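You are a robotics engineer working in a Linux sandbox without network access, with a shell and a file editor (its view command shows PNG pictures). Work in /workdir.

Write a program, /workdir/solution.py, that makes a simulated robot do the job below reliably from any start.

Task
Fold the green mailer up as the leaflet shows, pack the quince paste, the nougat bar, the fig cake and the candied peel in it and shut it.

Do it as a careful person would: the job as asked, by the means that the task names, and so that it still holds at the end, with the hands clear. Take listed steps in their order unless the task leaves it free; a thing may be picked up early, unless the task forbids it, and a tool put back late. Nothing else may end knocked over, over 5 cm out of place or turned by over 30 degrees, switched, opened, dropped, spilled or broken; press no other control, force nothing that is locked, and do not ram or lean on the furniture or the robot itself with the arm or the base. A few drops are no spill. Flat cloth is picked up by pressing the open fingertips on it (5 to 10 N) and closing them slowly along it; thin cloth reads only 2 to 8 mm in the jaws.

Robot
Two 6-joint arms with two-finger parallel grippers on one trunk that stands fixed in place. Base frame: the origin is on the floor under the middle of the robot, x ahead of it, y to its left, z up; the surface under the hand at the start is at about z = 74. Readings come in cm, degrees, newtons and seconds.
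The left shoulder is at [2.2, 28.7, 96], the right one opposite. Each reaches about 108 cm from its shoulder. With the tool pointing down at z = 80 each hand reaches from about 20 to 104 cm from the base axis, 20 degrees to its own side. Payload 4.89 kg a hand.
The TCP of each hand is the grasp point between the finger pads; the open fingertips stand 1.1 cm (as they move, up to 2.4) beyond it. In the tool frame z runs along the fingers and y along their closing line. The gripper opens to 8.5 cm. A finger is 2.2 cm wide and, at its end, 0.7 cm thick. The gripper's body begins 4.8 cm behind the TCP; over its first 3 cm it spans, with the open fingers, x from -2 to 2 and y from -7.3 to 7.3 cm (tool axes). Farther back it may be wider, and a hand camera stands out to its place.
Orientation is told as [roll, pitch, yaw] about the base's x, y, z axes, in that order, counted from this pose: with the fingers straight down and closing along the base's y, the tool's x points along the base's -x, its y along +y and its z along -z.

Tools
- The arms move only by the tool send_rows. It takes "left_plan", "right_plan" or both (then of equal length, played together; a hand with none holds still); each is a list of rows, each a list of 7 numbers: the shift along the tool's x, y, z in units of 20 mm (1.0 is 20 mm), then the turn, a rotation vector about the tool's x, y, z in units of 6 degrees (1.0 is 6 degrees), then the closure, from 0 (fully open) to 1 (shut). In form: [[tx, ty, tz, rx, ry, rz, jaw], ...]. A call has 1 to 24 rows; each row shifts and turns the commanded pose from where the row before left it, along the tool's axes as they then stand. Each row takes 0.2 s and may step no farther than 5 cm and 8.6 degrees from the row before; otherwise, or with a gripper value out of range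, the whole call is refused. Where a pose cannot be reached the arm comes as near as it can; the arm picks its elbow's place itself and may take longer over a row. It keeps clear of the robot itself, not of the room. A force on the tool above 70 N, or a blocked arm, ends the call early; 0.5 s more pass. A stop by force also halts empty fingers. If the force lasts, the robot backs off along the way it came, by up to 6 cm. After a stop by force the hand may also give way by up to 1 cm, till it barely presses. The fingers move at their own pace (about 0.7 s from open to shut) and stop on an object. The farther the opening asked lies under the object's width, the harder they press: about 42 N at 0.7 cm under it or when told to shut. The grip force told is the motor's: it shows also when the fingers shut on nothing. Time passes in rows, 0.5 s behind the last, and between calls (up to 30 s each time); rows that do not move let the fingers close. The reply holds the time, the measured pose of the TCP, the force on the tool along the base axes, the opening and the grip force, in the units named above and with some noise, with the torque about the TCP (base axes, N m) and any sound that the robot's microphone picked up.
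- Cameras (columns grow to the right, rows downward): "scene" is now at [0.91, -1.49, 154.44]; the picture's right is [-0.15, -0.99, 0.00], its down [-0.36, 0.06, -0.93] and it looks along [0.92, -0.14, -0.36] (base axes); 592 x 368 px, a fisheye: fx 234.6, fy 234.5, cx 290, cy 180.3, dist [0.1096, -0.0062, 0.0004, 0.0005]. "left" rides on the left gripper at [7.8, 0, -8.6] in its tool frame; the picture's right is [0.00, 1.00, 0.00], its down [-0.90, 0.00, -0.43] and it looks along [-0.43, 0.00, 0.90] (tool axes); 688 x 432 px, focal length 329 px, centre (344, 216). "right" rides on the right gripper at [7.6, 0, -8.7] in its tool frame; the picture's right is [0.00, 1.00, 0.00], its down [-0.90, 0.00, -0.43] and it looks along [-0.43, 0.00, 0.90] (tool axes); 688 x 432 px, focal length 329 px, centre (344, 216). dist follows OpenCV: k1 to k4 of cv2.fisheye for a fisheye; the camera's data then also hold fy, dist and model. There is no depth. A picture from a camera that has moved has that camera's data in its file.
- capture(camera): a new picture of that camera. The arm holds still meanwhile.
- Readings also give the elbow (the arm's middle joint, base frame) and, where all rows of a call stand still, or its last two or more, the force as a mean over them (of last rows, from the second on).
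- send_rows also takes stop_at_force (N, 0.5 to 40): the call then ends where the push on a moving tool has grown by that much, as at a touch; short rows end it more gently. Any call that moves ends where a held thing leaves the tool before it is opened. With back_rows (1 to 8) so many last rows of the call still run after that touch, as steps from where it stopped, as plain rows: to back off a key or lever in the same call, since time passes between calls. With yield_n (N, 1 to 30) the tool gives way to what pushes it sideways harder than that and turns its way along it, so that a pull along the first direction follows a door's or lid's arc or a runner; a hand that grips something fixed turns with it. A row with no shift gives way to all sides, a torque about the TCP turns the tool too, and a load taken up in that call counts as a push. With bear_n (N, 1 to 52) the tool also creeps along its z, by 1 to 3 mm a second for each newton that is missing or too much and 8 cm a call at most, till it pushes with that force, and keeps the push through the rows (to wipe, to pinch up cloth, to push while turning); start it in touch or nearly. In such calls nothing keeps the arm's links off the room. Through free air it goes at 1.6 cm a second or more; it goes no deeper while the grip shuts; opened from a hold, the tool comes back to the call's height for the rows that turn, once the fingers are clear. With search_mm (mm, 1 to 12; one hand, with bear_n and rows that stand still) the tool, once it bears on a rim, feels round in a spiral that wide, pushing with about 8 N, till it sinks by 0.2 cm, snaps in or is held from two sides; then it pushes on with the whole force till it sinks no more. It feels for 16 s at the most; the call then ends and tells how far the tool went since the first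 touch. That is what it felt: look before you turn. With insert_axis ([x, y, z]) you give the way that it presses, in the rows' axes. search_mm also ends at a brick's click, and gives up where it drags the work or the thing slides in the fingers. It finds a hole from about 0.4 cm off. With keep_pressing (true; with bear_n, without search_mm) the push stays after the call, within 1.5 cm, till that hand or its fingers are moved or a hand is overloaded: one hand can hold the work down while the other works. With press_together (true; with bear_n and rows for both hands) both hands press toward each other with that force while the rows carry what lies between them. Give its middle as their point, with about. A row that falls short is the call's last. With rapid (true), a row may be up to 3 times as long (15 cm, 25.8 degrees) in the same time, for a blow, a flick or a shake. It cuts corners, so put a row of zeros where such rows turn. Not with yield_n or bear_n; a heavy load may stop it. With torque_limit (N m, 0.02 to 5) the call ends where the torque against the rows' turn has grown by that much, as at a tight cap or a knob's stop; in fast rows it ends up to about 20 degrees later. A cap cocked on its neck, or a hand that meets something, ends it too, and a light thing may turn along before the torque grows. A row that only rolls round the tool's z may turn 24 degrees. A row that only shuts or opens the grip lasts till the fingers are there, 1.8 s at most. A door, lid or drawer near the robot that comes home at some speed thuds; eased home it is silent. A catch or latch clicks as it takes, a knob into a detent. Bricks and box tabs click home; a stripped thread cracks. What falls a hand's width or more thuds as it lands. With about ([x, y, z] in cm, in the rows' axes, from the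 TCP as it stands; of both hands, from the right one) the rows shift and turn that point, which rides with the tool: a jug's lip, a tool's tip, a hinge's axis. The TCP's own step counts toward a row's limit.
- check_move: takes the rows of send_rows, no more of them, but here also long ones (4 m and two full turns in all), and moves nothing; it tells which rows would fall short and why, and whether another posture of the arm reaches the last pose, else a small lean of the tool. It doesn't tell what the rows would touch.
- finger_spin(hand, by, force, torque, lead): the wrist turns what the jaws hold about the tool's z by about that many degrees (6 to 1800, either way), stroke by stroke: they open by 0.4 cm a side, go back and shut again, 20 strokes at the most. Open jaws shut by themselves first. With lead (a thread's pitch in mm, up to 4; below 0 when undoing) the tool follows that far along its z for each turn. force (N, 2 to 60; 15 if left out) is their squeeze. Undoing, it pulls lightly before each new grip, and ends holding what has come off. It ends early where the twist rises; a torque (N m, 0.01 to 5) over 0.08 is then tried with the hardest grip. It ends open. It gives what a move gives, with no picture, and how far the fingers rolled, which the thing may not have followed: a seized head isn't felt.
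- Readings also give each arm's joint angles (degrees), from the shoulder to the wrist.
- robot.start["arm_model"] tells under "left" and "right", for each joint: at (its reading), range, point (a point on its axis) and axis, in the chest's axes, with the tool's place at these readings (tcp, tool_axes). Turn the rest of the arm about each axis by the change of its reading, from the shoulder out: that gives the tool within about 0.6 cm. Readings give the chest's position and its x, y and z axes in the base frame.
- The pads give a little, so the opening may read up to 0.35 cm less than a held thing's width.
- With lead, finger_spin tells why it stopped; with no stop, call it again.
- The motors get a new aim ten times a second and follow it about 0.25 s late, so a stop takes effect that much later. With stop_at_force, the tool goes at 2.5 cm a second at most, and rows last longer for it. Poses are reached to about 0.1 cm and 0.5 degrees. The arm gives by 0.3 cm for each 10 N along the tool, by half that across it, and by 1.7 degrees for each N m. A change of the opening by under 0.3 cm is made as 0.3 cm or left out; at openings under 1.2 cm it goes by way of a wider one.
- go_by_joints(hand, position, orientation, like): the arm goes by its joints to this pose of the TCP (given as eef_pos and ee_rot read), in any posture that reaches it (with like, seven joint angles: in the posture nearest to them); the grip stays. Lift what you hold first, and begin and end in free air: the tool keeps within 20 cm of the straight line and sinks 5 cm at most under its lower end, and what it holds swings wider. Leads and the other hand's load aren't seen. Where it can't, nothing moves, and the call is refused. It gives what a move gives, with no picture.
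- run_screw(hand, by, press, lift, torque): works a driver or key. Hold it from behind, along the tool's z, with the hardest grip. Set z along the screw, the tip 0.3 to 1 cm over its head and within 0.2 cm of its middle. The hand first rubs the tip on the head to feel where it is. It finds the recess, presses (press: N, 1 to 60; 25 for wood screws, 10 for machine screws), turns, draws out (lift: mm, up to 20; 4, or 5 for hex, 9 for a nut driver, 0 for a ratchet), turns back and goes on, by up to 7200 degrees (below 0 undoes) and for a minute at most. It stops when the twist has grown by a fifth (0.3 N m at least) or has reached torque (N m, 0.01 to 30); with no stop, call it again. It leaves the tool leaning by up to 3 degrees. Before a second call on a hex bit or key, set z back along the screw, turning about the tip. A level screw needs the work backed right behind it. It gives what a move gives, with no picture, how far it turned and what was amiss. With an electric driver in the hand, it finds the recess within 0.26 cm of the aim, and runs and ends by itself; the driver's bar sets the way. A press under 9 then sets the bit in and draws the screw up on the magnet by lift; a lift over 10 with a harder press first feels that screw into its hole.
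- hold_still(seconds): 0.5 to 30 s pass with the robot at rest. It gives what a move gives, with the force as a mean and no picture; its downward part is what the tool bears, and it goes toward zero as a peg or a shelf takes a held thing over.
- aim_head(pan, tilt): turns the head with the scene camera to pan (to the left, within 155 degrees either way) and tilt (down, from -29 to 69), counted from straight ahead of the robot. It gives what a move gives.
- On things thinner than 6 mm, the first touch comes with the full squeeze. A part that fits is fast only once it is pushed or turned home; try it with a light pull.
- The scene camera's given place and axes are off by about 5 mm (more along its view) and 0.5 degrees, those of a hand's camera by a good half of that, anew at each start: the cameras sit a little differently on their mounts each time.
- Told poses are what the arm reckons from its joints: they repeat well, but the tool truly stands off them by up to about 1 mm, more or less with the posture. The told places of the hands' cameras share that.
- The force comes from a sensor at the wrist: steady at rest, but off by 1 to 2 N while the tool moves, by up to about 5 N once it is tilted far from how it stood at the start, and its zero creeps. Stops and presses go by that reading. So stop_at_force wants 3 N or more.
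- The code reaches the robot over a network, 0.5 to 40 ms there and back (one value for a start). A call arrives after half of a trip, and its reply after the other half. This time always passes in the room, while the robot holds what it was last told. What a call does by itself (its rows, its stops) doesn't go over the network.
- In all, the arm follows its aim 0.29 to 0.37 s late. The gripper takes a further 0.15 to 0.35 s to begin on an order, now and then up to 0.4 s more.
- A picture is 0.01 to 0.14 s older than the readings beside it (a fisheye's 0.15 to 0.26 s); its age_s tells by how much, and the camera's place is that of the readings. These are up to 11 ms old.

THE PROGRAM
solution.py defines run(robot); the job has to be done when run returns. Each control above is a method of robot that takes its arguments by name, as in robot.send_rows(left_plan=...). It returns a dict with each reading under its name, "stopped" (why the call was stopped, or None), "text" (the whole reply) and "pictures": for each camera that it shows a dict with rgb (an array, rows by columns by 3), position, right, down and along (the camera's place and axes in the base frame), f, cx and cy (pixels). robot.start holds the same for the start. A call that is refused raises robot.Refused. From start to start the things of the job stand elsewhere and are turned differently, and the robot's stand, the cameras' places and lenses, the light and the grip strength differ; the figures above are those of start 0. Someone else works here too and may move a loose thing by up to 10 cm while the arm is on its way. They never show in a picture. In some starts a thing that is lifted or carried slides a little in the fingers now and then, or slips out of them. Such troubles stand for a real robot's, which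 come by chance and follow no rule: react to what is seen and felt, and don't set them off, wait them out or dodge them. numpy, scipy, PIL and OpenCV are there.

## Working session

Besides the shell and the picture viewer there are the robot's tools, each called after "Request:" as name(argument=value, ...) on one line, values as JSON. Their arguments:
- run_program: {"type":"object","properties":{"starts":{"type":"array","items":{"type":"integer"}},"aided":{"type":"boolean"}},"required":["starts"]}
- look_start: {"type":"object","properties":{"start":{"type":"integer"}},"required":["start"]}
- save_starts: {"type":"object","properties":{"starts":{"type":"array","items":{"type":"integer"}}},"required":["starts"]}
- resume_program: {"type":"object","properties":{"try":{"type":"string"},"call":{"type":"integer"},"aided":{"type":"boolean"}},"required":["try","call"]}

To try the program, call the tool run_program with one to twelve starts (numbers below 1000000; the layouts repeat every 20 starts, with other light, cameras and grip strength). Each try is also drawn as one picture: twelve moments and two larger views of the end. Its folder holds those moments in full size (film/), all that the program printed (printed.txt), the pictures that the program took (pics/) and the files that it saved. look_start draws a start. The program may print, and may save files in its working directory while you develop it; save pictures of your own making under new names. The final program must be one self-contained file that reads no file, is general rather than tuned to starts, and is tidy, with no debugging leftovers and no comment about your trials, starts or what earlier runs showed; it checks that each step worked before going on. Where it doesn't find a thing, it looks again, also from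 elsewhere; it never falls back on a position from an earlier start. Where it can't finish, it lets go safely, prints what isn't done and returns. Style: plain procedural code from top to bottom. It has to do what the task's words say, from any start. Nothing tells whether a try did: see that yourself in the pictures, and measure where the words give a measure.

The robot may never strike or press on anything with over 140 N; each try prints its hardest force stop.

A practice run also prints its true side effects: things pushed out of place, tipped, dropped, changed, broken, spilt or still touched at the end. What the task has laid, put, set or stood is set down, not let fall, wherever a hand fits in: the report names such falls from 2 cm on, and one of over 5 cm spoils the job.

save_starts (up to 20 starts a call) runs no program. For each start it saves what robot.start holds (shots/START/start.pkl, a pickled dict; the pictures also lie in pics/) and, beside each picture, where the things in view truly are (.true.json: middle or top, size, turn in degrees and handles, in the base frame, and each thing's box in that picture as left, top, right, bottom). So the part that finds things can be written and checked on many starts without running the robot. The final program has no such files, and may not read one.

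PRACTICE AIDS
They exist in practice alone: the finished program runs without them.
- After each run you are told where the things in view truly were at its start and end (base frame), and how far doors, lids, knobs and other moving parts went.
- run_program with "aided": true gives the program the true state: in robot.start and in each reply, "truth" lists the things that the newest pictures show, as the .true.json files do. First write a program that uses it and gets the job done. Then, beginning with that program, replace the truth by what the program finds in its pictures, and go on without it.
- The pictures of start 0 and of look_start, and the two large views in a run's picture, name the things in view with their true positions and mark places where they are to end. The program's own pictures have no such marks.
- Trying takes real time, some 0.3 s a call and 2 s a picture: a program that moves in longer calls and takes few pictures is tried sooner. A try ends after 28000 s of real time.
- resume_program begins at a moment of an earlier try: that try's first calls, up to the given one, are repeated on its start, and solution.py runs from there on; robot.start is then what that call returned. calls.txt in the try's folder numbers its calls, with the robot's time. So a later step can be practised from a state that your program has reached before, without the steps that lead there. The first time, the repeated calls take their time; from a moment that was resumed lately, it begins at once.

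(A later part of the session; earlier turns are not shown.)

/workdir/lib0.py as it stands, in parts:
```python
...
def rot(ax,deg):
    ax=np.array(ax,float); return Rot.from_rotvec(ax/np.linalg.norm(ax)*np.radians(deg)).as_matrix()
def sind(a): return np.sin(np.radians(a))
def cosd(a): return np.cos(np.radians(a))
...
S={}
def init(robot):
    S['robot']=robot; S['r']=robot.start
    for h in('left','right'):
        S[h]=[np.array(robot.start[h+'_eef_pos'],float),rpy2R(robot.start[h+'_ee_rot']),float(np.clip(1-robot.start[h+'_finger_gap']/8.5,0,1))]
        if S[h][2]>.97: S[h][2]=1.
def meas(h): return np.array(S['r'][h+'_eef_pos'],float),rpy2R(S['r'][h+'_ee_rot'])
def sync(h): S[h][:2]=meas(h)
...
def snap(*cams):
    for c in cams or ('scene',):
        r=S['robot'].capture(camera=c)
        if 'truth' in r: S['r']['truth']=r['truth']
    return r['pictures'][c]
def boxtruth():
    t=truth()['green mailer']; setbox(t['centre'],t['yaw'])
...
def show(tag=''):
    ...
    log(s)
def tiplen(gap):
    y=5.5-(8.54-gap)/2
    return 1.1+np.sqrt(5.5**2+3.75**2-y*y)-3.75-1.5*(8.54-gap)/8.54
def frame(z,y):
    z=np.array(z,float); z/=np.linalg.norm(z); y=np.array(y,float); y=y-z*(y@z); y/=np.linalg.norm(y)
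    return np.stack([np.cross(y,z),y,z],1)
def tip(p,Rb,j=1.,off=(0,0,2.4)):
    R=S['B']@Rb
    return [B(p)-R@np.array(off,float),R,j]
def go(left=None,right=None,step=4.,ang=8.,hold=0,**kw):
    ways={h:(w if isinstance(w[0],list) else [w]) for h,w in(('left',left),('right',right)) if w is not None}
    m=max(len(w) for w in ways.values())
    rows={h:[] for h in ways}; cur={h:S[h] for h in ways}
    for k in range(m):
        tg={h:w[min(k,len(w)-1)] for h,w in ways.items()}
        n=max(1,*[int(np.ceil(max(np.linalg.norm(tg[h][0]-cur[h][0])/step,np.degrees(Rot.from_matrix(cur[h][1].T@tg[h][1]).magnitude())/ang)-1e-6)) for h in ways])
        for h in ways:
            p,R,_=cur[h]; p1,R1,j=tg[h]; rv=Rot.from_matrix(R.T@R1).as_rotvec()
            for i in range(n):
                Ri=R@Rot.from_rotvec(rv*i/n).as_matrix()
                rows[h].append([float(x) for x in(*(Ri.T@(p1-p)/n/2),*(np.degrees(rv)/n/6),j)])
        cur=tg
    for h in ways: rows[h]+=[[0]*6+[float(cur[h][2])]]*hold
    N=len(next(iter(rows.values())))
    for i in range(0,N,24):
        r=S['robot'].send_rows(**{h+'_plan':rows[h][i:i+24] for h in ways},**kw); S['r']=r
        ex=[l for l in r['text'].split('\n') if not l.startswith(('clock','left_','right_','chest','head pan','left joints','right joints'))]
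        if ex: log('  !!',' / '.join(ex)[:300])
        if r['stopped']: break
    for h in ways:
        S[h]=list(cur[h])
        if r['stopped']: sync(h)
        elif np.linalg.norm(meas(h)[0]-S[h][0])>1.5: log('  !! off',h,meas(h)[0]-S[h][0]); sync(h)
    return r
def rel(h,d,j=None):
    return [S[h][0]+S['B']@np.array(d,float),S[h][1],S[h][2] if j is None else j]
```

```bash
cd /workdir; cat log.txt | sed -e 's/|l[^|]*//' | cut -c1-150
```

```text
[9] dragged |r 8.11 -8.80 0.44 F 3.6 5.1 7.5 |M 54.8 -9.2 74.1 -94 0 |
[14] hold |r 2.95 -14.01 -1.95 F 0.6 -0.2 0.6 |M 54.7 -9.1 74.1 -94 0 | LBE=1 LFE=1 LLW=1 LOW=1
[17] edge |r 3.01 -12.44 -1.98 F 1.2 -7.2 1.0 |M 54.8 -9.1 74.1 -94 0 |
[18] arc 2 |r 3.04 -12.40 -1.86 F 1.2 -5.3 -0.6 | FW=1
[20] arc 4 |r 3.04 -12.41 -1.68 F 1.7 -4.9 -0.9 | FW=3
[21] arc 6 |r 3.00 -12.36 -1.48 F 0.9 -4.3 -1.3 | FW=4
[23] arc 8 |r 3.02 -12.33 -1.29 F 0.7 -3.7 -2.1 | FW=6
[24] arc 10 |r 3.02 -12.32 -1.15 F 0.7 -4.2 -2.2 |M 54.9 -9.1 74.1 -94 0 | FW=7
[26] arc 15 |r 3.04 -12.22 -0.61 F 1.2 -4.6 -2.6 |M 54.9 -9.2 74.1 -94 0 | FW=10
[27] arc 20 |r 3.05 -12.13 -0.15 F 2.7 -5.9 -2.2 |M 55.0 -9.2 74.1 -93 0 | FW=10
[29] off |r 2.99 -15.05 -1.95 F 0.5 0.5 0.5 | FW=-0
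[31] off |r 2.98 -15.03 -3.48 F 1.4 -0.0 0.1 |
[32] under |r 2.99 -11.47 -3.48 F 1.2 -0.2 -0.2 |
[34] arc 0 |r 3.00 -11.51 -2.26 F 1.2 -0.1 -0.8 |
[35] arc 2 |r 3.03 -11.51 -2.04 F 1.3 0.5 -0.3 |
[37] arc 5 |r 3.00 -11.55 -1.72 F 1.1 -0.0 -0.6 |
[38] arc 10 |r 3.00 -11.51 -1.31 F 0.7 -2.5 -2.2 | FW=4
[40] arc 15 |r 3.04 -11.45 -0.84 F 1.8 -4.2 -2.5 | FW=8
[41] arc 20 |r 3.05 -11.36 -0.44 F 1.9 -4.7 -3.6 |M 55.0 -9.2 74.2 -93 0 | FW=12
[43] arc 30 |r 3.08 -11.06 0.46 F 4.1 -7.6 -2.6 |M 55.0 -9.2 74.1 -93 0 | FW=22
[44] to 30 |r 3.08 -11.04 0.48 F 3.9 -7.9 -2.2 |M 55.1 -9.2 74.1 -93 0 |
[46] back -15 |r 2.98 -11.33 -3.72 F 1.5 0.2 0.1 | FW=8
[49] to 45 |r 3.03 -10.12 1.81 F 2.5 -6.6 -0.4 | FW=38
[51] back -15 |r 2.99 -11.40 -3.73 F 1.3 0.1 0.1 | FW=16
[54] to 60 |r 2.97 -8.84 2.72 F 1.1 -4.9 -0.5 |M 55.1 -9.2 74.1 -92 0 | FW=55
[56] back -15 |r 3.02 -11.37 -3.73 F 0.8 0.6 0.3 | FW=25
[59] to 75 |r 3.01 -7.45 3.23 F 0.9 -5.5 -0.9 | FW=71
[61] back 0 |r 2.98 -11.53 -2.23 F 1.3 0.5 0.2 | FW=34
[64] to 90 |r 2.99 -6.04 3.39 F 0.3 -5.1 -2.3 | FW=93
[66] back 15 |r 2.98 -11.33 -0.75 F 0.6 0.7 0.2 | FW=47
[69] to 105 |r 3.02 -4.46 3.22 F 1.6 -5.6 0.0 |M 55.2 -9.3 74.1 -92 0 | FW=115
[72] back 30 |r 3.01 -10.78 0.63 F 0.7 0.1 0.4 | FW=59
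[74] to 120 |r 3.01 -3.08 2.79 F 0.7 -5.5 2.0 | FW=135 LFE=-1 LOW=0 RFE=-1
[77] back 45 |r 3.01 -9.87 1.81 F 1.5 0.2 0.4 | FW=70
  !! stops so far: 1, the hardest at 70 N / stopped in row 8 (left hand): the force on the tool passed its limit at 70 N (the readings are from after 
[79] to 135 |r 3.01 -2.96 2.65 F 1.5 -1.1 2.8 |M 56.4 -9.5 74.1 -90 0 | FW=124 LOW=1 RFE=-1
  !! stops so far: 1, the hardest at 70 N
[82] back 60 |r 3.01 -8.75 2.65 F 1.1 0.7 -0.3 |M 57.3 -9.8 74.1 -89 0 | FW=72 LOW=0
  !! stops so far: 1, the hardest at 70 N
[86] wait |r 3.01 -8.75 2.65 F 1.1 0.7 -0.3 |
  !! stops so far: 1, the hardest at 70 N
[91] wait |r 3.01 -8.75 2.65 F 1.1 0.8 -0.1 |
```

```bash
cd /workdir; python3 - <<'E'
s=open('lib0.py').read()
a=s.index("def tiplen"); b=s.index("def frame")
s=s[:a]+"def tiplen(gap): return np.sqrt(5.75**2-(gap/2-.57)**2)-3.32\n"+s[b:]
s=s.replace("'right joints'))","'right joints','stops so far'))")
open('lib0.py','w').write(s)
E
cat > solution.py <<'E'
exec(open('/workdir/lib0.py').read())
def run(robot):
    init(robot); boxtruth()
    D=frame(-W,-U)
    RL=rot(V,-45)@D
    go(left=tip([-7,3,10],RL),right=tip([8,4,10],rot(V,35)@D),hold=3)
    go(left=tip([-7,3,1],RL),right=tip([8,4,1],rot(V,35)@D),hold=1)
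    go(left=tip([-7,3,0.1],RL),right=tip([8,4,0.1],rot(V,35)@D),step=.5,hold=1)
    go(left=rel('left',[0,-12,0]),right=rel('right',[0,-12,0]),step=1.); show('dragged')
    go(left=rel('left',[0,0,2]),right=rel('right',[0,0,8])); snap(); boxtruth()
    RR=rot(V,15)@rot(U,25)@D
    go(left=tip([-7,3,1.],RL),right=tip([5,-15,8],RR),hold=2); sync('left'); sync('right')
    go(left=tip([-7,3,-.2],RL),right=tip([5,-15,-3.5],RR),step=2,hold=2); show('hold')
    go(right=tip([5,-11.5,-3.5],RR),hold=3); show('under')
    def at(a):
        if a<=60: return tip(np.array([5,-5.65-5.72*cosd(a),5.72*sind(a)])+RR@np.array([1.1,0,2]),RR)
        R=rot(V,15)@rot(U,25*min(1,max(0,(150-a)/60)))@D
        n=np.array([0,-sind(a),-cosd(a)]); d=np.array([0,-cosd(a),sind(a)])
        return tip(np.array([5,-5.65,.15])+d*4.3+n*(.15+abs(n@R[:,0])*1.1+abs(n@R[:,1])*.7),R)
    def cyc(top,wait=0):
        go(right=[at(a) for a in range(S['last'],top+1,15)],hold=3); show(f'to {top}')
        if wait: S['r']=robot.hold_still(seconds=wait); show('held')
        S['last']=top//30*15-15
        go(right=[at(a) for a in range(top,S['last']-1,-15)],hold=3); show(f'back')
    S['last']=0
    cyc(90); cyc(90); cyc(90); cyc(90,30)
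    S['r']=robot.hold_still(seconds=30); show('waited')
    cyc(135); cyc(150)
    go(right=[at(a) for a in range(S['last'],151,15)],hold=3)
    for a in (155,160,165,170,175,180):
        go(right=at(a),hold=3); show(f'to {a}')
        if np.linalg.norm(S['r']['right_contact_force'])>30: break
    snap('left','right')
    go(right=[at(a) for a in range(150,59,-15)],hold=3); show(f'back')
    S['r']=robot.hold_still(seconds=30); show('waited')
    snap('left','scene')
E
```

```text
(no output)
```

Request:
run_program(starts=[2], aided=true)

```text
start 2: the program ran to its end; ended at 152 s after 36 calls; force stops 0; side effects: gift box is still touched; gift box front is still touched; picture: runs/011_start2/film.png
truly, at the start (base frame, cm): green mailer middle [66.0, -10.1, 74.1], turned -91.0 degrees; quince paste middle [71.8, 21.7, 74.9], turned 14.0 degrees; green mailer inside top [66.4, -10.1, 74.3], turned -91.0 degrees; nougat bar middle [87.4, 9.5, 74.8], turned -157.0 degrees; fig cake middle [55.8, -45.0, 74.9], turned -163.0 degrees; candied peel middle [66.6, -39.1, 74.8], turned -16.0 degrees; green mailer left inner wall middle [66.3, 9.1, 74.1], turned to 0.0 degrees (shut 90.0, open 0.0); green mailer left wall top middle [66.3, 5.9, 74.1], turned to 0.0 degrees (shut 90.0, open 0.0); green mailer left outer wall middle [66.2, 2.7, 74.1], turned to -0.0 degrees (shut 90.0, open 0.0); green mailer left front ear middle [57.8, 2.0, 74.1], turned to -0.0 degrees (shut 90.0, open 0.0); green mailer left back ear middle [74.6, 1.8, 74.1], turned to 0.0 degrees (shut 90.0, open 0.0); green mailer front wall middle [57.5, -9.9, 74.1], turned to 0.0 degrees (shut 90.0, open 0.0); green mailer left lid wing middle [83.2, 0.5,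 74.1], turned to 0.0 degrees (shut 90.0, open 0.0); green mailer back wall middle [74.6, -10.2, 74.1], turned to -0.0 degrees (shut 90.0, open 0.0); green mailer right inner wall middle [65.8, -29.2, 74.1], turned to 0.0 degrees (shut 90.0, open 0.0); green mailer right wall top middle [65.8, -26.0, 74.1], turned to 0.0 degrees (shut 90.0, open 0.0)
truly, at the end (base frame, cm): green mailer middle [58.7, -10.1, 74.1], turned -78.0 degrees; quince paste middle [71.8, 21.7, 74.9], turned 14.0 degrees; green mailer inside top [59.1, -10.1, 74.3], turned -78.0 degrees; nougat bar middle [87.4, 9.5, 74.8], turned -157.0 degrees; fig cake middle [55.8, -45.0, 74.9], turned -163.0 degrees; candied peel middle [66.6, -39.1, 74.8], turned -16.0 degrees; green mailer left outer wall middle [56.1, 2.3, 74.2], turned to 0.7 degrees (shut 90.0, open 0.0); green mailer front wall middle [50.7, -11.8, 75.5], turned to 28.2 degrees (shut 90.0, open 0.0); green mailer left back ear middle [64.5, 3.3, 74.2], turned to 1.2 degrees (shut 90.0, open 0.0); green mailer left wall top middle [55.4, 5.5, 74.2], turned to 0.0 degrees (shut 90.0, open 0.0); green mailer back wall middle [67.1, -8.4, 74.1], turned to 0.0 degrees (shut 90.0, open 0.0); green mailer left inner wall middle [54.8, 8.6, 74.3], turned to -0.0 degrees (shut 90.0, open 0.0); green mailer right front ear middle [53.3, -23.5, 75.5], turned to 0.3 degrees (shut 90.0, open 0.0); green mailer left front ear middle [48.3, -0.1, 75.4], turned to -0.7 degrees (shut 90.0, open 0.0); green mailer left lid wing middle [73.1, 4.0, 74.2], turned to 1.2 degrees (shut 90.0, open 0.0); green mailer lid middle [75.3, -6.6, 74.2], turned to -0.0 degrees (shut 90.0, open 0.0)
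truly, parts that move: green mailer left inner wall turns from 90 (shut) to 0 (open) degrees: 0 at the start, 0 to 0 on the way, -0 at the end; green mailer left wall top turns from 90 (shut) to 0 (open) degrees: 0 at the start, 0 to 0 on the way, 0 at the end; green mailer left outer wall turns from 90 (shut) to 0 (open) degrees: -0 at the start, -0 to 2.4 on the way, 0.7 at the end; green mailer left front ear turns from 90 (shut) to 0 (open) degrees: -0 at the start, -1 to -0 on the way, -0.7 at the end; green mailer left back ear turns from 90 (shut) to 0 (open) degrees: 0 at the start, 0 to 2.3 on the way, 1.2 at the end; green mailer front wall turns from 90 (shut) to 0 (open) degrees: 0 at the start, 0 to 60.6 on the way, 28.2 at the end; green mailer left lid wing turns from 90 (shut) to 0 (open) degrees: 0 at the start, 0 to 1.9 on the way, 1.2 at the end; green mailer back wall turns from 90 (shut) to 0 (open) degrees: -0 at the start, -0 to 1.8 on the way, 0 at the end
```

```bash
cd /workdir; cat log.txt | sed -e 's/|l[^|]*//' | cut -c1-150
```

```text
[9] dragged |r 8.16 -7.81 0.49 F 4.5 4.3 10.6 |M 56.7 -9.7 74.1 -91 0 |
[14] hold |r 5.03 -15.03 -3.58 F 1.5 0.9 0.3 |M 56.6 -9.7 74.1 -91 0 |
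[16] under |r 5.07 -11.51 -3.53 F 1.3 0.1 -0.8 |
[19] to 90 |r 5.02 -6.87 4.29 F 1.2 -2.6 -4.6 |M 58.0 -10.1 74.7 -83 3 | BW=2 FW=61 LBE=2 LFE=-1 LLW=2 LOW=2
[21] back |r 4.40 -10.75 0.62 F 1.6 1.1 0.1 |M 57.9 -10.0 74.1 -84 0 | BW=0 FW=29 LBE=1 LOW=1
[23] to 90 |r 5.04 -6.86 4.31 F 2.2 -2.4 -2.5 |M 58.5 -10.2 74.3 -80 1 | FW=60
[26] back |r 4.41 -10.76 0.60 F 1.1 1.2 -0.1 |M 58.4 -10.1 74.1 -80 0 | FW=31
[28] to 90 |r 4.99 -6.82 4.36 F 2.0 -2.3 -2.5 |M 58.8 -10.2 74.2 -78 0 | FW=58
[30] back |r 4.46 -10.78 0.62 F 1.3 0.6 0.0 |M 58.8 -10.2 74.1 -78 0 | FW=30
[32] to 90 |r 5.04 -6.81 4.42 F 1.4 0.3 -0.7 |
[63] held |r 5.03 -6.82 4.42 F 1.2 0.8 -0.7 |M 58.7 -10.2 74.1 -78 0 |
[65] back |r 4.44 -10.78 0.58 F 0.8 1.2 0.1 |
[96] waited |r 4.44 -10.78 0.58 F 0.7 1.0 0.1 |M 58.7 -10.1 74.1 -78 0 |
[99] to 135 |r 4.99 -3.33 3.82 F 0.2 -0.1 0.0 |
[101] back |r 4.43 -9.91 1.81 F 1.3 0.9 -0.1 |
[104] to 150 |r 5.04 -2.37 2.98 F 0.6 -0.1 0.4 |
[107] back |r 4.41 -8.75 2.72 F 1.3 1.1 0.3 | FW=28
[111] to 155 |r 5.01 -2.16 2.63 F 0.4 0.2 0.0 |
[113] to 160 |r 5.03 -1.88 2.24 F 0.1 0.3 0.1 |
[114] to 165 |r 5.03 -1.72 1.78 F 0.6 0.7 0.5 |
[116] to 170 |r 5.04 -1.55 1.39 F 0.0 -0.2 0.3 |
[117] to 175 |r 5.04 -1.48 0.87 F 0.5 0.5 0.7 |
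[119] to 180 |r 5.04 -1.39 0.40 F 0.3 0.2 0.6 |
[121] back |r 4.45 -8.77 2.67 F 1.6 0.3 0.5 |
[152] waited |r 4.45 -8.76 2.67 F 1.4 0.6 0.5 | LLW=1
```

```bash
cd /workdir; pip list 2>/dev/null | head -40; which gcc g++ cc; python3 - <<'E'
s=open('solution.py').read()
a=s.index("    RR=rot(V,15)"); b=s.index("    def cyc")
s=s[:a]+'''    RR=rot(U,25)@D
    RL=rot(U,-40)@D
    go(left=tip([-3.5,2,3.],RL,0,(0,0,1.1)),right=tip([4,-15,8],RR),hold=2); sync('left'); sync('right')
    go(left=tip([-3.5,2,.2],RL,0,(0,0,1.1)),right=tip([4,-15,-3.5],RR),step=2,hold=2); show('hold')
    go(right=tip([4,-11.5,-3.5],RR),hold=3); show('under')
    def at(a):
        if a<=60: return tip(np.array([4,-5.65-5.72*cosd(a),5.72*sind(a)])+RR@np.array([1.1,0,2]),RR)
        R=RR
        n=np.array([0,-sind(a),-cosd(a)]); d=np.array([0,-cosd(a),sind(a)])
        return tip(np.array([4,-5.65,.15])+d*3.9+n*(.15+abs(n@R[:,0])*1.1+abs(n@R[:,1])*.7),R)
'''+s[b:]
open('solution.py','w').write(s)
E
```

```text
which: no gcc in (/usr/local/sbin:/usr/local/bin:/usr/sbin:/usr/bin:/sbin:/bin)
which: no g++ in (/usr/local/sbin:/usr/local/bin:/usr/sbin:/usr/bin:/sbin:/bin)
which: no cc in (/usr/local/sbin:/usr/local/bin:/usr/sbin:/usr/bin:/sbin:/bin)
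```

Request:
run_program(starts=[2], aided=true)

```text
start 2: the program ran to its end; ended at 153 s after 36 calls; force stops 0; side effects: gift box is still touched; picture: runs/012_start2/film.png
truly, at the start (base frame, cm): green mailer middle [66.0, -10.1, 74.1], turned -91.0 degrees; quince paste middle [71.8, 21.7, 74.9], turned 14.0 degrees; green mailer inside top [66.4, -10.1, 74.3], turned -91.0 degrees; nougat bar middle [87.4, 9.5, 74.8], turned -157.0 degrees; fig cake middle [55.8, -45.0, 74.9], turned -163.0 degrees; candied peel middle [66.6, -39.1, 74.8], turned -16.0 degrees; green mailer left inner wall middle [66.3, 9.1, 74.1], turned to 0.0 degrees (shut 90.0, open 0.0); green mailer left wall top middle [66.3, 5.9, 74.1], turned to 0.0 degrees (shut 90.0, open 0.0); green mailer left outer wall middle [66.2, 2.7, 74.1], turned to -0.0 degrees (shut 90.0, open 0.0); green mailer left front ear middle [57.8, 2.0, 74.1], turned to -0.0 degrees (shut 90.0, open 0.0); green mailer left back ear middle [74.6, 1.8, 74.1], turned to 0.0 degrees (shut 90.0, open 0.0); green mailer front wall middle [57.5, -9.9, 74.1], turned to 0.0 degrees (shut 90.0, open 0.0); green mailer left lid wing middle [83.2, 0.5, 74.1], turned to 0.0 degrees (shut 90.0, open 0.0); green mailer back wall middle [74.6, -10.2, 74.1], turned to -0.0 degrees (shut 90.0, open 0.0); green mailer right inner wall middle [65.8, -29.2, 74.1], turned to 0.0 degrees (shut 90.0, open 0.0); green mailer right wall top middle [65.8, -26.0, 74.1], turned to 0.0 degrees (shut 90.0, open 0.0)
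truly, at the end (base frame, cm): green mailer middle [57.3, -9.5, 74.1], turned -89.0 degrees; quince paste middle [71.8, 21.7, 74.9], turned 14.0 degrees; green mailer inside top [57.7, -9.5, 74.3], turned -89.0 degrees; nougat bar middle [87.4, 9.5, 74.8], turned -157.0 degrees; candied peel middle [66.6, -39.1, 74.8], turned -16.0 degrees; green mailer front wall middle [51.7, -9.6, 77.0], turned to 92.3 degrees (shut 90.0, open 0.0); green mailer back wall middle [65.8, -9.4, 74.2], turned to 0.1 degrees (shut 90.0, open 0.0); green mailer right front ear middle [50.5, -21.2, 77.0], turned to -33.2 degrees (shut 90.0, open 0.0); green mailer left outer wall middle [57.1, 3.2, 74.2], turned to 0.1 degrees (shut 90.0, open 0.0); green mailer left back ear middle [65.5, 2.6, 74.2], turned to 0.1 degrees (shut 90.0, open 0.0); green mailer left front ear middle [50.2, 2.0, 77.0], turned to -33.2 degrees (shut 90.0, open 0.0); green mailer left wall top middle [57.1, 6.5, 74.2], turned to -0.0 degrees (shut 90.0, open 0.0); green mailer right outer wall middle [57.4, -22.3, 74.2], turned to 0.0 degrees (shut 90.0, open 0.0); green mailer lid middle [74.2, -9.3, 74.2], turned to -0.1 degrees (shut 90.0, open 0.0); green mailer left inner wall middle [57.0, 9.7, 74.2], turned to -0.0 degrees (shut 90.0, open 0.0); green mailer left lid wing middle [74.2, 1.5, 74.2], turned to 0.1 degrees (shut 90.0, open 0.0)
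truly, parts that move: green mailer left inner wall turns from 90 (shut) to 0 (open) degrees: 0 at the start, 0 to 0 on the way, -0 at the end; green mailer left wall top turns from 90 (shut) to 0 (open) degrees: 0 at the start, 0 to 0 on the way, -0 at the end; green mailer left outer wall turns from 90 (shut) to 0 (open) degrees: -0 at the start, -0 to 0.4 on the way, 0.1 at the end; green mailer left front ear turns from 90 (shut) to 0 (open) degrees: -0 at the start, -69 to -0 on the way, -33.2 at the end; green mailer left back ear turns from 90 (shut) to 0 (open) degrees: 0 at the start, 0 to 0.1 on the way, 0.1 at the end; green mailer front wall turns from 90 (shut) to 0 (open) degrees: 0 at the start, 0 to 158.2 on the way, 92.3 at the end; green mailer left lid wing turns from 90 (shut) to 0 (open) degrees: 0 at the start, 0 to 0.1 on the way, 0.1 at the end; green mailer back wall turns from 90 (shut) to 0 (open) degrees: -0 at the start, -0 to 2.3 on the way, 0.1 at the end
```

```bash
cd /workdir; grep hold log.txt; cat log.txt | sed -e 's/|l[^|]*//' | cut -c1-150
```

```text
[15] hold |l -3.49 2.03 0.84 F -5.0 -5.2 19.5 g8.55 |r 4.02 -14.96 -3.46 F 1.3 0.3 0.4 |M 56.9 -9.3 74.1 -91 0 |
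[9] dragged |r 8.16 -7.74 0.49 F 4.4 5.0 11.0 |M 56.9 -9.7 74.1 -91 0 |
[15] hold |r 4.02 -14.96 -3.46 F 1.3 0.3 0.4 |M 56.9 -9.3 74.1 -91 0 |
[16] under |r 4.12 -11.49 -3.47 F 1.0 -0.2 0.0 |M 56.9 -9.4 74.1 -91 0 |
[19] to 90 |r 4.09 -7.06 3.94 F 2.4 -4.8 -3.1 |M 57.2 -9.4 74.4 -90 2 | BW=2 FW=77
[22] back |r 4.10 -10.72 0.62 F 1.4 1.2 0.4 |M 57.2 -9.4 74.1 -90 0 | BW=0 FW=38
[24] to 90 |r 4.08 -6.91 4.01 F 1.7 -3.8 -3.4 |M 57.2 -9.4 74.3 -90 2 | BW=2 FW=79
[26] back |r 4.08 -10.72 0.63 F 1.0 0.6 0.2 |M 57.2 -9.4 74.1 -90 0 | BW=0 FW=41
[28] to 90 |r 4.10 -6.89 4.04 F 1.1 -3.9 -3.0 |M 57.2 -9.4 74.3 -90 1 | BW=1 FW=80
[31] back |r 4.04 -10.72 0.65 F 1.4 0.4 0.4 |M 57.2 -9.4 74.1 -90 0 | BW=0 FW=43
[33] to 90 |r 4.12 -6.86 4.06 F 1.3 -3.8 -0.6 |M 57.2 -9.4 74.2 -90 1 | FW=81
[64] held |r 4.13 -6.85 4.07 F 1.7 -3.6 -0.3 |M 57.3 -9.5 74.2 -90 1 |
[66] back |r 4.04 -10.77 0.59 F 1.1 0.6 0.1 |M 57.2 -9.5 74.1 -90 0 | FW=46
[96] waited |r 4.04 -10.77 0.60 F 1.1 0.7 0.2 |
[99] to 135 |r 4.06 -3.32 3.40 F 1.1 -3.1 1.1 |M 57.3 -9.5 74.1 -89 0 | FW=128
[102] back |r 4.03 -9.86 1.82 F 1.4 0.8 0.0 | FW=66
[105] to 150 |r 4.03 -2.57 2.60 F -0.4 -7.0 6.4 | FW=141 LFE=-14 RFE=-14
[108] back |r 4.11 -8.71 2.72 F 1.1 0.3 0.1 | FW=75 LFE=-1 RFE=-1
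[112] to 155 |r 4.02 -2.34 2.30 F 1.1 -9.0 8.2 | FW=146 LFE=-25 RFE=-25
[113] to 160 |r 4.02 -2.24 2.20 F -1.0 -9.8 9.7 | FW=147 LFE=-29 RFE=-29
[115] to 165 |r 4.02 -2.07 1.95 F -0.4 -7.5 9.1 | FW=151 LFE=-45 RFE=-45
[116] to 170 |r 4.05 -1.96 1.74 F -0.7 -6.1 9.3 | FW=154 LFE=-56 RFE=-56
[118] to 175 |r 4.03 -1.92 1.65 F 0.2 -7.9 14.2 | FW=156 LFE=-62 RFE=-62
[119] to 180 |r 4.03 -1.87 1.58 F 0.2 -9.3 18.2 | FW=158 LFE=-69 RFE=-69
[122] back |r 4.06 -8.73 2.73 F 1.4 0.2 0.7 | FW=92 LFE=-33 RFE=-33
[152] waited |r 4.06 -8.73 2.73 F 1.4 0.2 0.4 |
```

```bash
cd /workdir; cat > solution.py <<'E'
exec(open('/workdir/lib0.py').read())
def run(robot):
    init(robot); boxtruth()
    D=frame(-W,-U)
    def lift(h,o,hold,Rh,edge,out,L,Rl,off,pre,angs):
        edge=np.array(edge,float); out=np.array(out,float); hold=np.array(hold,float)
        go(**{h:rel(h,[0,0,6]),o:rel(o,[0,0,6])}) if meas(h)[0][2]<90 else None
        boxtruth()
        go(**{o:tip(hold+8*W,Rh),h:tip(edge+out*.8+8*W,Rl,1,off)},hold=2)
        go(**{o:tip(hold+1.2*W,Rh),h:tip(edge+out*.8+.8*W,Rl,1,off)},hold=2); sync(h); sync(o)
        go(**{o:tip(hold-.6*W,Rh),h:tip(edge+out*.8-.03*W,Rl,1,off)},step=.5,hold=2); show('hold')
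        go(**{h:tip(edge-out*pre-.03*W,Rl,1,off)},step=.4,hold=1); show('edge')
        for seg in angs:
            go(**{h:[tip(edge-out*(L-(L-pre)*cosd(a))+W*(L-pre)*sind(a),Rl,1,off) for a in seg]}); show(f'lift {seg[-1]}')
        go(**{h:rel(h,out*3)}); show('off')
    lift('right','left',[0,0,0],rot(U,-25)@rot(V,-25)@D,[3,-11.37,0],-V,5.72,D,(-1.1,0,2.4),.6,[(3,6,10,15),(20,25,30),(35,40,45)])
    lift('right','left',[2,1,0],rot(V,-25)@D,[22.0,0,0],U,12.2,rot(W,90)@D,(-1.1,0,2.4),.35,[(2,4,7,10),(13,16,20),(25,30)])
    lift('left','right',[-2,1,0],rot(V,25)@D,[-22.0,0,0],-U,12.2,D,(0,-.65,2.4),.35,[(2,4,7,10),(13,16,20),(25,30)])
    lift('right','left',[0,2,0],rot(V,-25)@D,[0,27.6,0],V,22,D,(1.1,0,2.4),.35,[(1,2,4,6),(8,10,12),(15,18,21)])
    snap('scene')
E
```

```text
(no output)
```

Request:
run_program(starts=[2], aided=true)

```text
start 2: the program ran to its end; ended at 53 s after 36 calls; force stops 0; side effects: none; picture: runs/013_start2/film.png
truly, at the start (base frame, cm): green mailer middle [66.0, -10.1, 74.1], turned -91.0 degrees; quince paste middle [71.8, 21.7, 74.9], turned 14.0 degrees; green mailer inside top [66.4, -10.1, 74.3], turned -91.0 degrees; nougat bar middle [87.4, 9.5, 74.8], turned -157.0 degrees; fig cake middle [55.8, -45.0, 74.9], turned -163.0 degrees; candied peel middle [66.6, -39.1, 74.8], turned -16.0 degrees; green mailer left inner wall middle [66.3, 9.1, 74.1], turned to 0.0 degrees (shut 90.0, open 0.0); green mailer left wall top middle [66.3, 5.9, 74.1], turned to 0.0 degrees (shut 90.0, open 0.0); green mailer left outer wall middle [66.2, 2.7, 74.1], turned to -0.0 degrees (shut 90.0, open 0.0); green mailer left front ear middle [57.8, 2.0, 74.1], turned to -0.0 degrees (shut 90.0, open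 0.0); green mailer left back ear middle [74.6, 1.8, 74.1], turned to 0.0 degrees (shut 90.0, open 0.0); green mailer front wall middle [57.5, -9.9, 74.1], turned to 0.0 degrees (shut 90.0, open 0.0); green mailer left lid wing middle [83.2, 0.5, 74.1], turned to 0.0 degrees (shut 90.0, open 0.0); green mailer back wall middle [74.6, -10.2, 74.1], turned to -0.0 degrees (shut 90.0, open 0.0); green mailer right inner wall middle [65.8, -29.2, 74.1], turned to 0.0 degrees (shut 90.0, open 0.0); green mailer right wall top middle [65.8, -26.0, 74.1], turned to 0.0 degrees (shut 90.0, open 0.0)
truly, at the end (base frame, cm): green mailer middle [66.3, -10.0, 74.2], turned -90.0 degrees; quince paste middle [71.8, 21.7, 74.9], turned 14.0 degrees; green mailer inside top [66.7, -10.0, 74.3], turned -90.0 degrees; nougat bar middle [87.4, 9.5, 74.8], turned -157.0 degrees; fig cake middle [55.8, -45.0, 74.9], turned -163.0 degrees; green mailer back wall middle [74.8, -10.1, 74.2], turned to 0.0 degrees (shut 90.0, open 0.0); green mailer tuck flap middle [91.2, -10.2, 74.1], turned to -0.0 degrees (shut 90.0, open 0.0); green mailer front wall middle [57.7, -10.0, 74.2], turned to 0.0 degrees (shut 90.0, open 0.0); green mailer left outer wall middle [66.3, 2.7, 74.2], turned to 0.4 degrees (shut 90.0, open 0.0); green mailer lid middle [83.2, -10.1, 74.2], turned to -0.0 degrees (shut 90.0, open 0.0); green mailer left back ear middle [74.8, 1.9, 74.2], turned to 0.0 degrees (shut 90.0, open 0.0); leaflet middle [107.0, -3.4, 87.3], turned -102.0 degrees; green mailer right outer wall middle [66.2, -22.8, 74.2], turned to 1.8 degrees (shut 90.0, open 0.0); green mailer right back ear middle [74.6, -22.1, 74.2], turned to 0.0 degrees (shut 90.0, open 0.0); green mailer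 left wall top middle [66.4, 6.0, 74.2], turned to -0.1 degrees (shut 90.0, open 0.0); green mailer left front ear middle [57.9, 2.0, 74.2], turned to 0.0 degrees (shut 90.0, open 0.0)
truly, parts that move: green mailer left inner wall turns from 90 (shut) to 0 (open) degrees: 0 at the start, -0.1 to 4 on the way, -0.1 at the end; green mailer left wall top turns from 90 (shut) to 0 (open) degrees: 0 at the start, -0.1 to 4.4 on the way, -0.1 at the end; green mailer left outer wall turns from 90 (shut) to 0 (open) degrees: -0 at the start, -0 to 5.8 on the way, 0.4 at the end; green mailer left front ear turns from 90 (shut) to 0 (open) degrees: -0 at the start, -0 to -0 on the way, 0 at the end; green mailer left back ear turns from 90 (shut) to 0 (open) degrees: 0 at the start, 0 to 0 on the way, 0 at the end; green mailer front wall turns from 90 (shut) to 0 (open) degrees: 0 at the start, 0 to 0 on the way, 0 at the end; green mailer left lid wing turns from 90 (shut) to 0 (open) degrees: 0 at the start, 0 to 0 on the way, 0 at the end; green mailer back wall turns from 90 (shut) to 0 (open) degrees: -0 at the start, -0 to 0.1 on the way, 0 at the end
```

```bash
cd /workdir; cat log.txt | cut -c1-170
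```

```text
[6] hold |l 0.02 0.05 0.62 F -6.6 -10.4 29.1 |r 2.98 -13.34 0.01 F 0.7 0.0 0.8 |M 66.0 -10.1 74.1 -91 0 |
[8] edge |l -0.00 0.24 0.64 F -5.6 -4.3 26.6 |r 3.06 -12.25 0.02 F 1.3 -9.2 5.3 |M 66.2 -10.1 74.1 -91 0 |
[10] lift 15 |l -0.02 0.30 0.65 F -4.9 -1.9 26.3 |r 3.02 -11.71 1.34 F 0.4 0.1 0.0 |M 66.3 -10.1 74.1 -90 0 |
[11] lift 30 |l -0.02 0.31 0.65 F -4.6 -1.8 26.0 |r 3.05 -11.23 2.58 F 0.0 -0.2 0.5 |
[12] lift 45 |l -0.02 0.31 0.65 F -4.6 -1.7 26.2 |r 3.04 -10.36 3.62 F 0.5 -0.2 -0.2 |
[13] off |l -0.02 0.31 0.65 F -4.3 -1.4 26.0 |r 3.01 -13.38 3.63 F 0.4 -0.1 0.0 |
[21] hold |l 1.98 1.04 0.24 F -2.5 -2.1 14.1 |r 23.90 -0.03 0.02 F 1.1 0.2 1.3 |M 66.3 -10.0 74.1 -90 0 |
[22] edge |l 1.98 1.04 0.24 F -3.0 -2.2 14.3 |r 23.00 0.03 0.03 F 9.1 -0.1 0.4 |
[24] lift 10 |l 1.97 1.04 0.24 F -3.2 -2.2 14.5 |r 22.75 0.03 2.12 F 7.0 -0.9 0.7 | RIW=7 ROW=3 RWT=8
[25] lift 20 |l 1.97 1.05 0.24 F -3.0 -2.2 14.2 |r 22.16 0.01 4.07 F 5.2 -0.0 1.0 | RIW=11 ROW=9 RWT=12
[26] lift 30 |l 1.97 1.05 0.24 F -2.8 -1.9 13.9 |r 21.17 -0.00 6.00 F 4.0 0.7 0.3 | RIW=13 ROW=17 RWT=14
[27] off |l 1.96 1.04 0.24 F -3.5 -2.3 14.3 |r 24.06 -0.01 5.92 F 0.1 -0.0 0.1 | RIW=-1 ROW=2 RWT=-1
[35] hold |l -23.45 -0.05 0.03 F 0.1 -0.2 -0.3 |r -2.04 1.01 0.37 F 0.8 -5.5 19.6 |
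[37] edge |l -22.45 -0.04 -0.01 F -5.3 1.0 0.0 |r -2.04 1.02 0.37 F 1.3 -4.9 19.9 |
[38] lift 10 |l -22.24 -0.05 2.02 F -2.8 -0.9 -0.5 |r -2.04 1.02 0.37 F 1.6 -5.3 19.7 | LIW=4 LOW=6 LWT=4
[40] lift 20 |l -21.53 -0.09 4.09 F 0.2 -0.3 -0.2 |r -2.04 1.03 0.37 F 1.1 -4.6 19.6 | LIW=-0 LOW=0 LWT=-0
[41] lift 30 |l -20.74 -0.01 5.96 F 0.3 -0.0 -0.2 |r -2.04 1.03 0.37 F 0.7 -4.8 19.2 |
[42] off |l -23.66 -0.06 6.00 F 0.0 0.1 -0.1 |r -2.04 1.03 0.37 F 1.3 -5.5 19.9 |
  !! right hand out of reach, approached as far as the arm can: row 8 (row 8: joint 3 at its end (1 is at the shoulder); short by 3.3 cm and 3.0 degrees)
  !! off right [-3.31  0.13 -0.33]
  !! right hand out of reach, approached as far as the arm can: row 1 (row 1: joint 3 at its end (1 is at the shoulder); short by 2.9 cm and 1.0 degrees)
  !! off left [-0.07 -0.01  3.49]
  !! off right [-3.06 -0.    6.05]
  !! right hand out of reach, approached as far as the arm can: row 3 (row 3: joint 3 at its end (1 is at the shoulder); short by 0.6 cm and 0.0 degrees)
  !! off left [-0.06 -0.    4.27]
  !! off right [-2.84 -0.07  6.  ]
[47] hold |l 0.00 1.94 3.67 F -0.7 -1.3 -0.6 |r -0.03 26.69 5.97 F 0.4 0.3 0.1 |M 66.3 -10.0 74.2 -90 0 |
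  !! right hand out of reach, approached as far as the arm can: row 5 (row 5: joint 3 at its end (1 is at the shoulder); short by 0.5 cm and 0.0 degrees)
  !! off right [-1.47 -0.11  4.45]
[49] edge |l -0.01 1.95 3.67 F -0.6 -1.2 -0.7 |r 0.03 26.91 4.42 F 0.8 0.4 0.6 |
  !! right hand out of reach, approached as far as the arm can: row 1 (row 1: joint 3 at its end (1 is at the shoulder); short by 1.2 cm and 1.0 degrees)
  !! off right [-1.2  -0.23  1.12]
[50] lift 6 |l 0.00 1.95 3.67 F -0.6 -1.3 -0.8 |r 0.16 27.07 3.38 F 0.3 0.4 0.4 |
  !! right hand out of reach, approached as far as the arm can: row 1 (row 1: joint 3 at its end (1 is at the shoulder); short by 1.2 cm and 2.0 degrees)
[51] lift 12 |l 0.00 1.95 3.67 F -0.5 -1.4 -0.8 |r 0.15 27.07 3.29 F 0.1 0.4 0.6 |
[52] lift 21 |l 0.00 1.94 3.67 F -0.7 -1.4 -0.8 |r 0.22 26.08 6.58 F 0.3 -0.0 0.3 |
  !! right hand out of reach, approached as far as the arm can: row 1 (row 1: joint 3 at its end (1 is at the shoulder); short by 2.2 cm and 0.0 degrees)
  !! off right [-3.11 -0.34 -1.2 ]
[53] off |l 0.00 1.95 3.67 F -0.7 -1.4 -0.5 |r 0.28 26.86 6.56 F 0.7 -0.1 0.1 |
```

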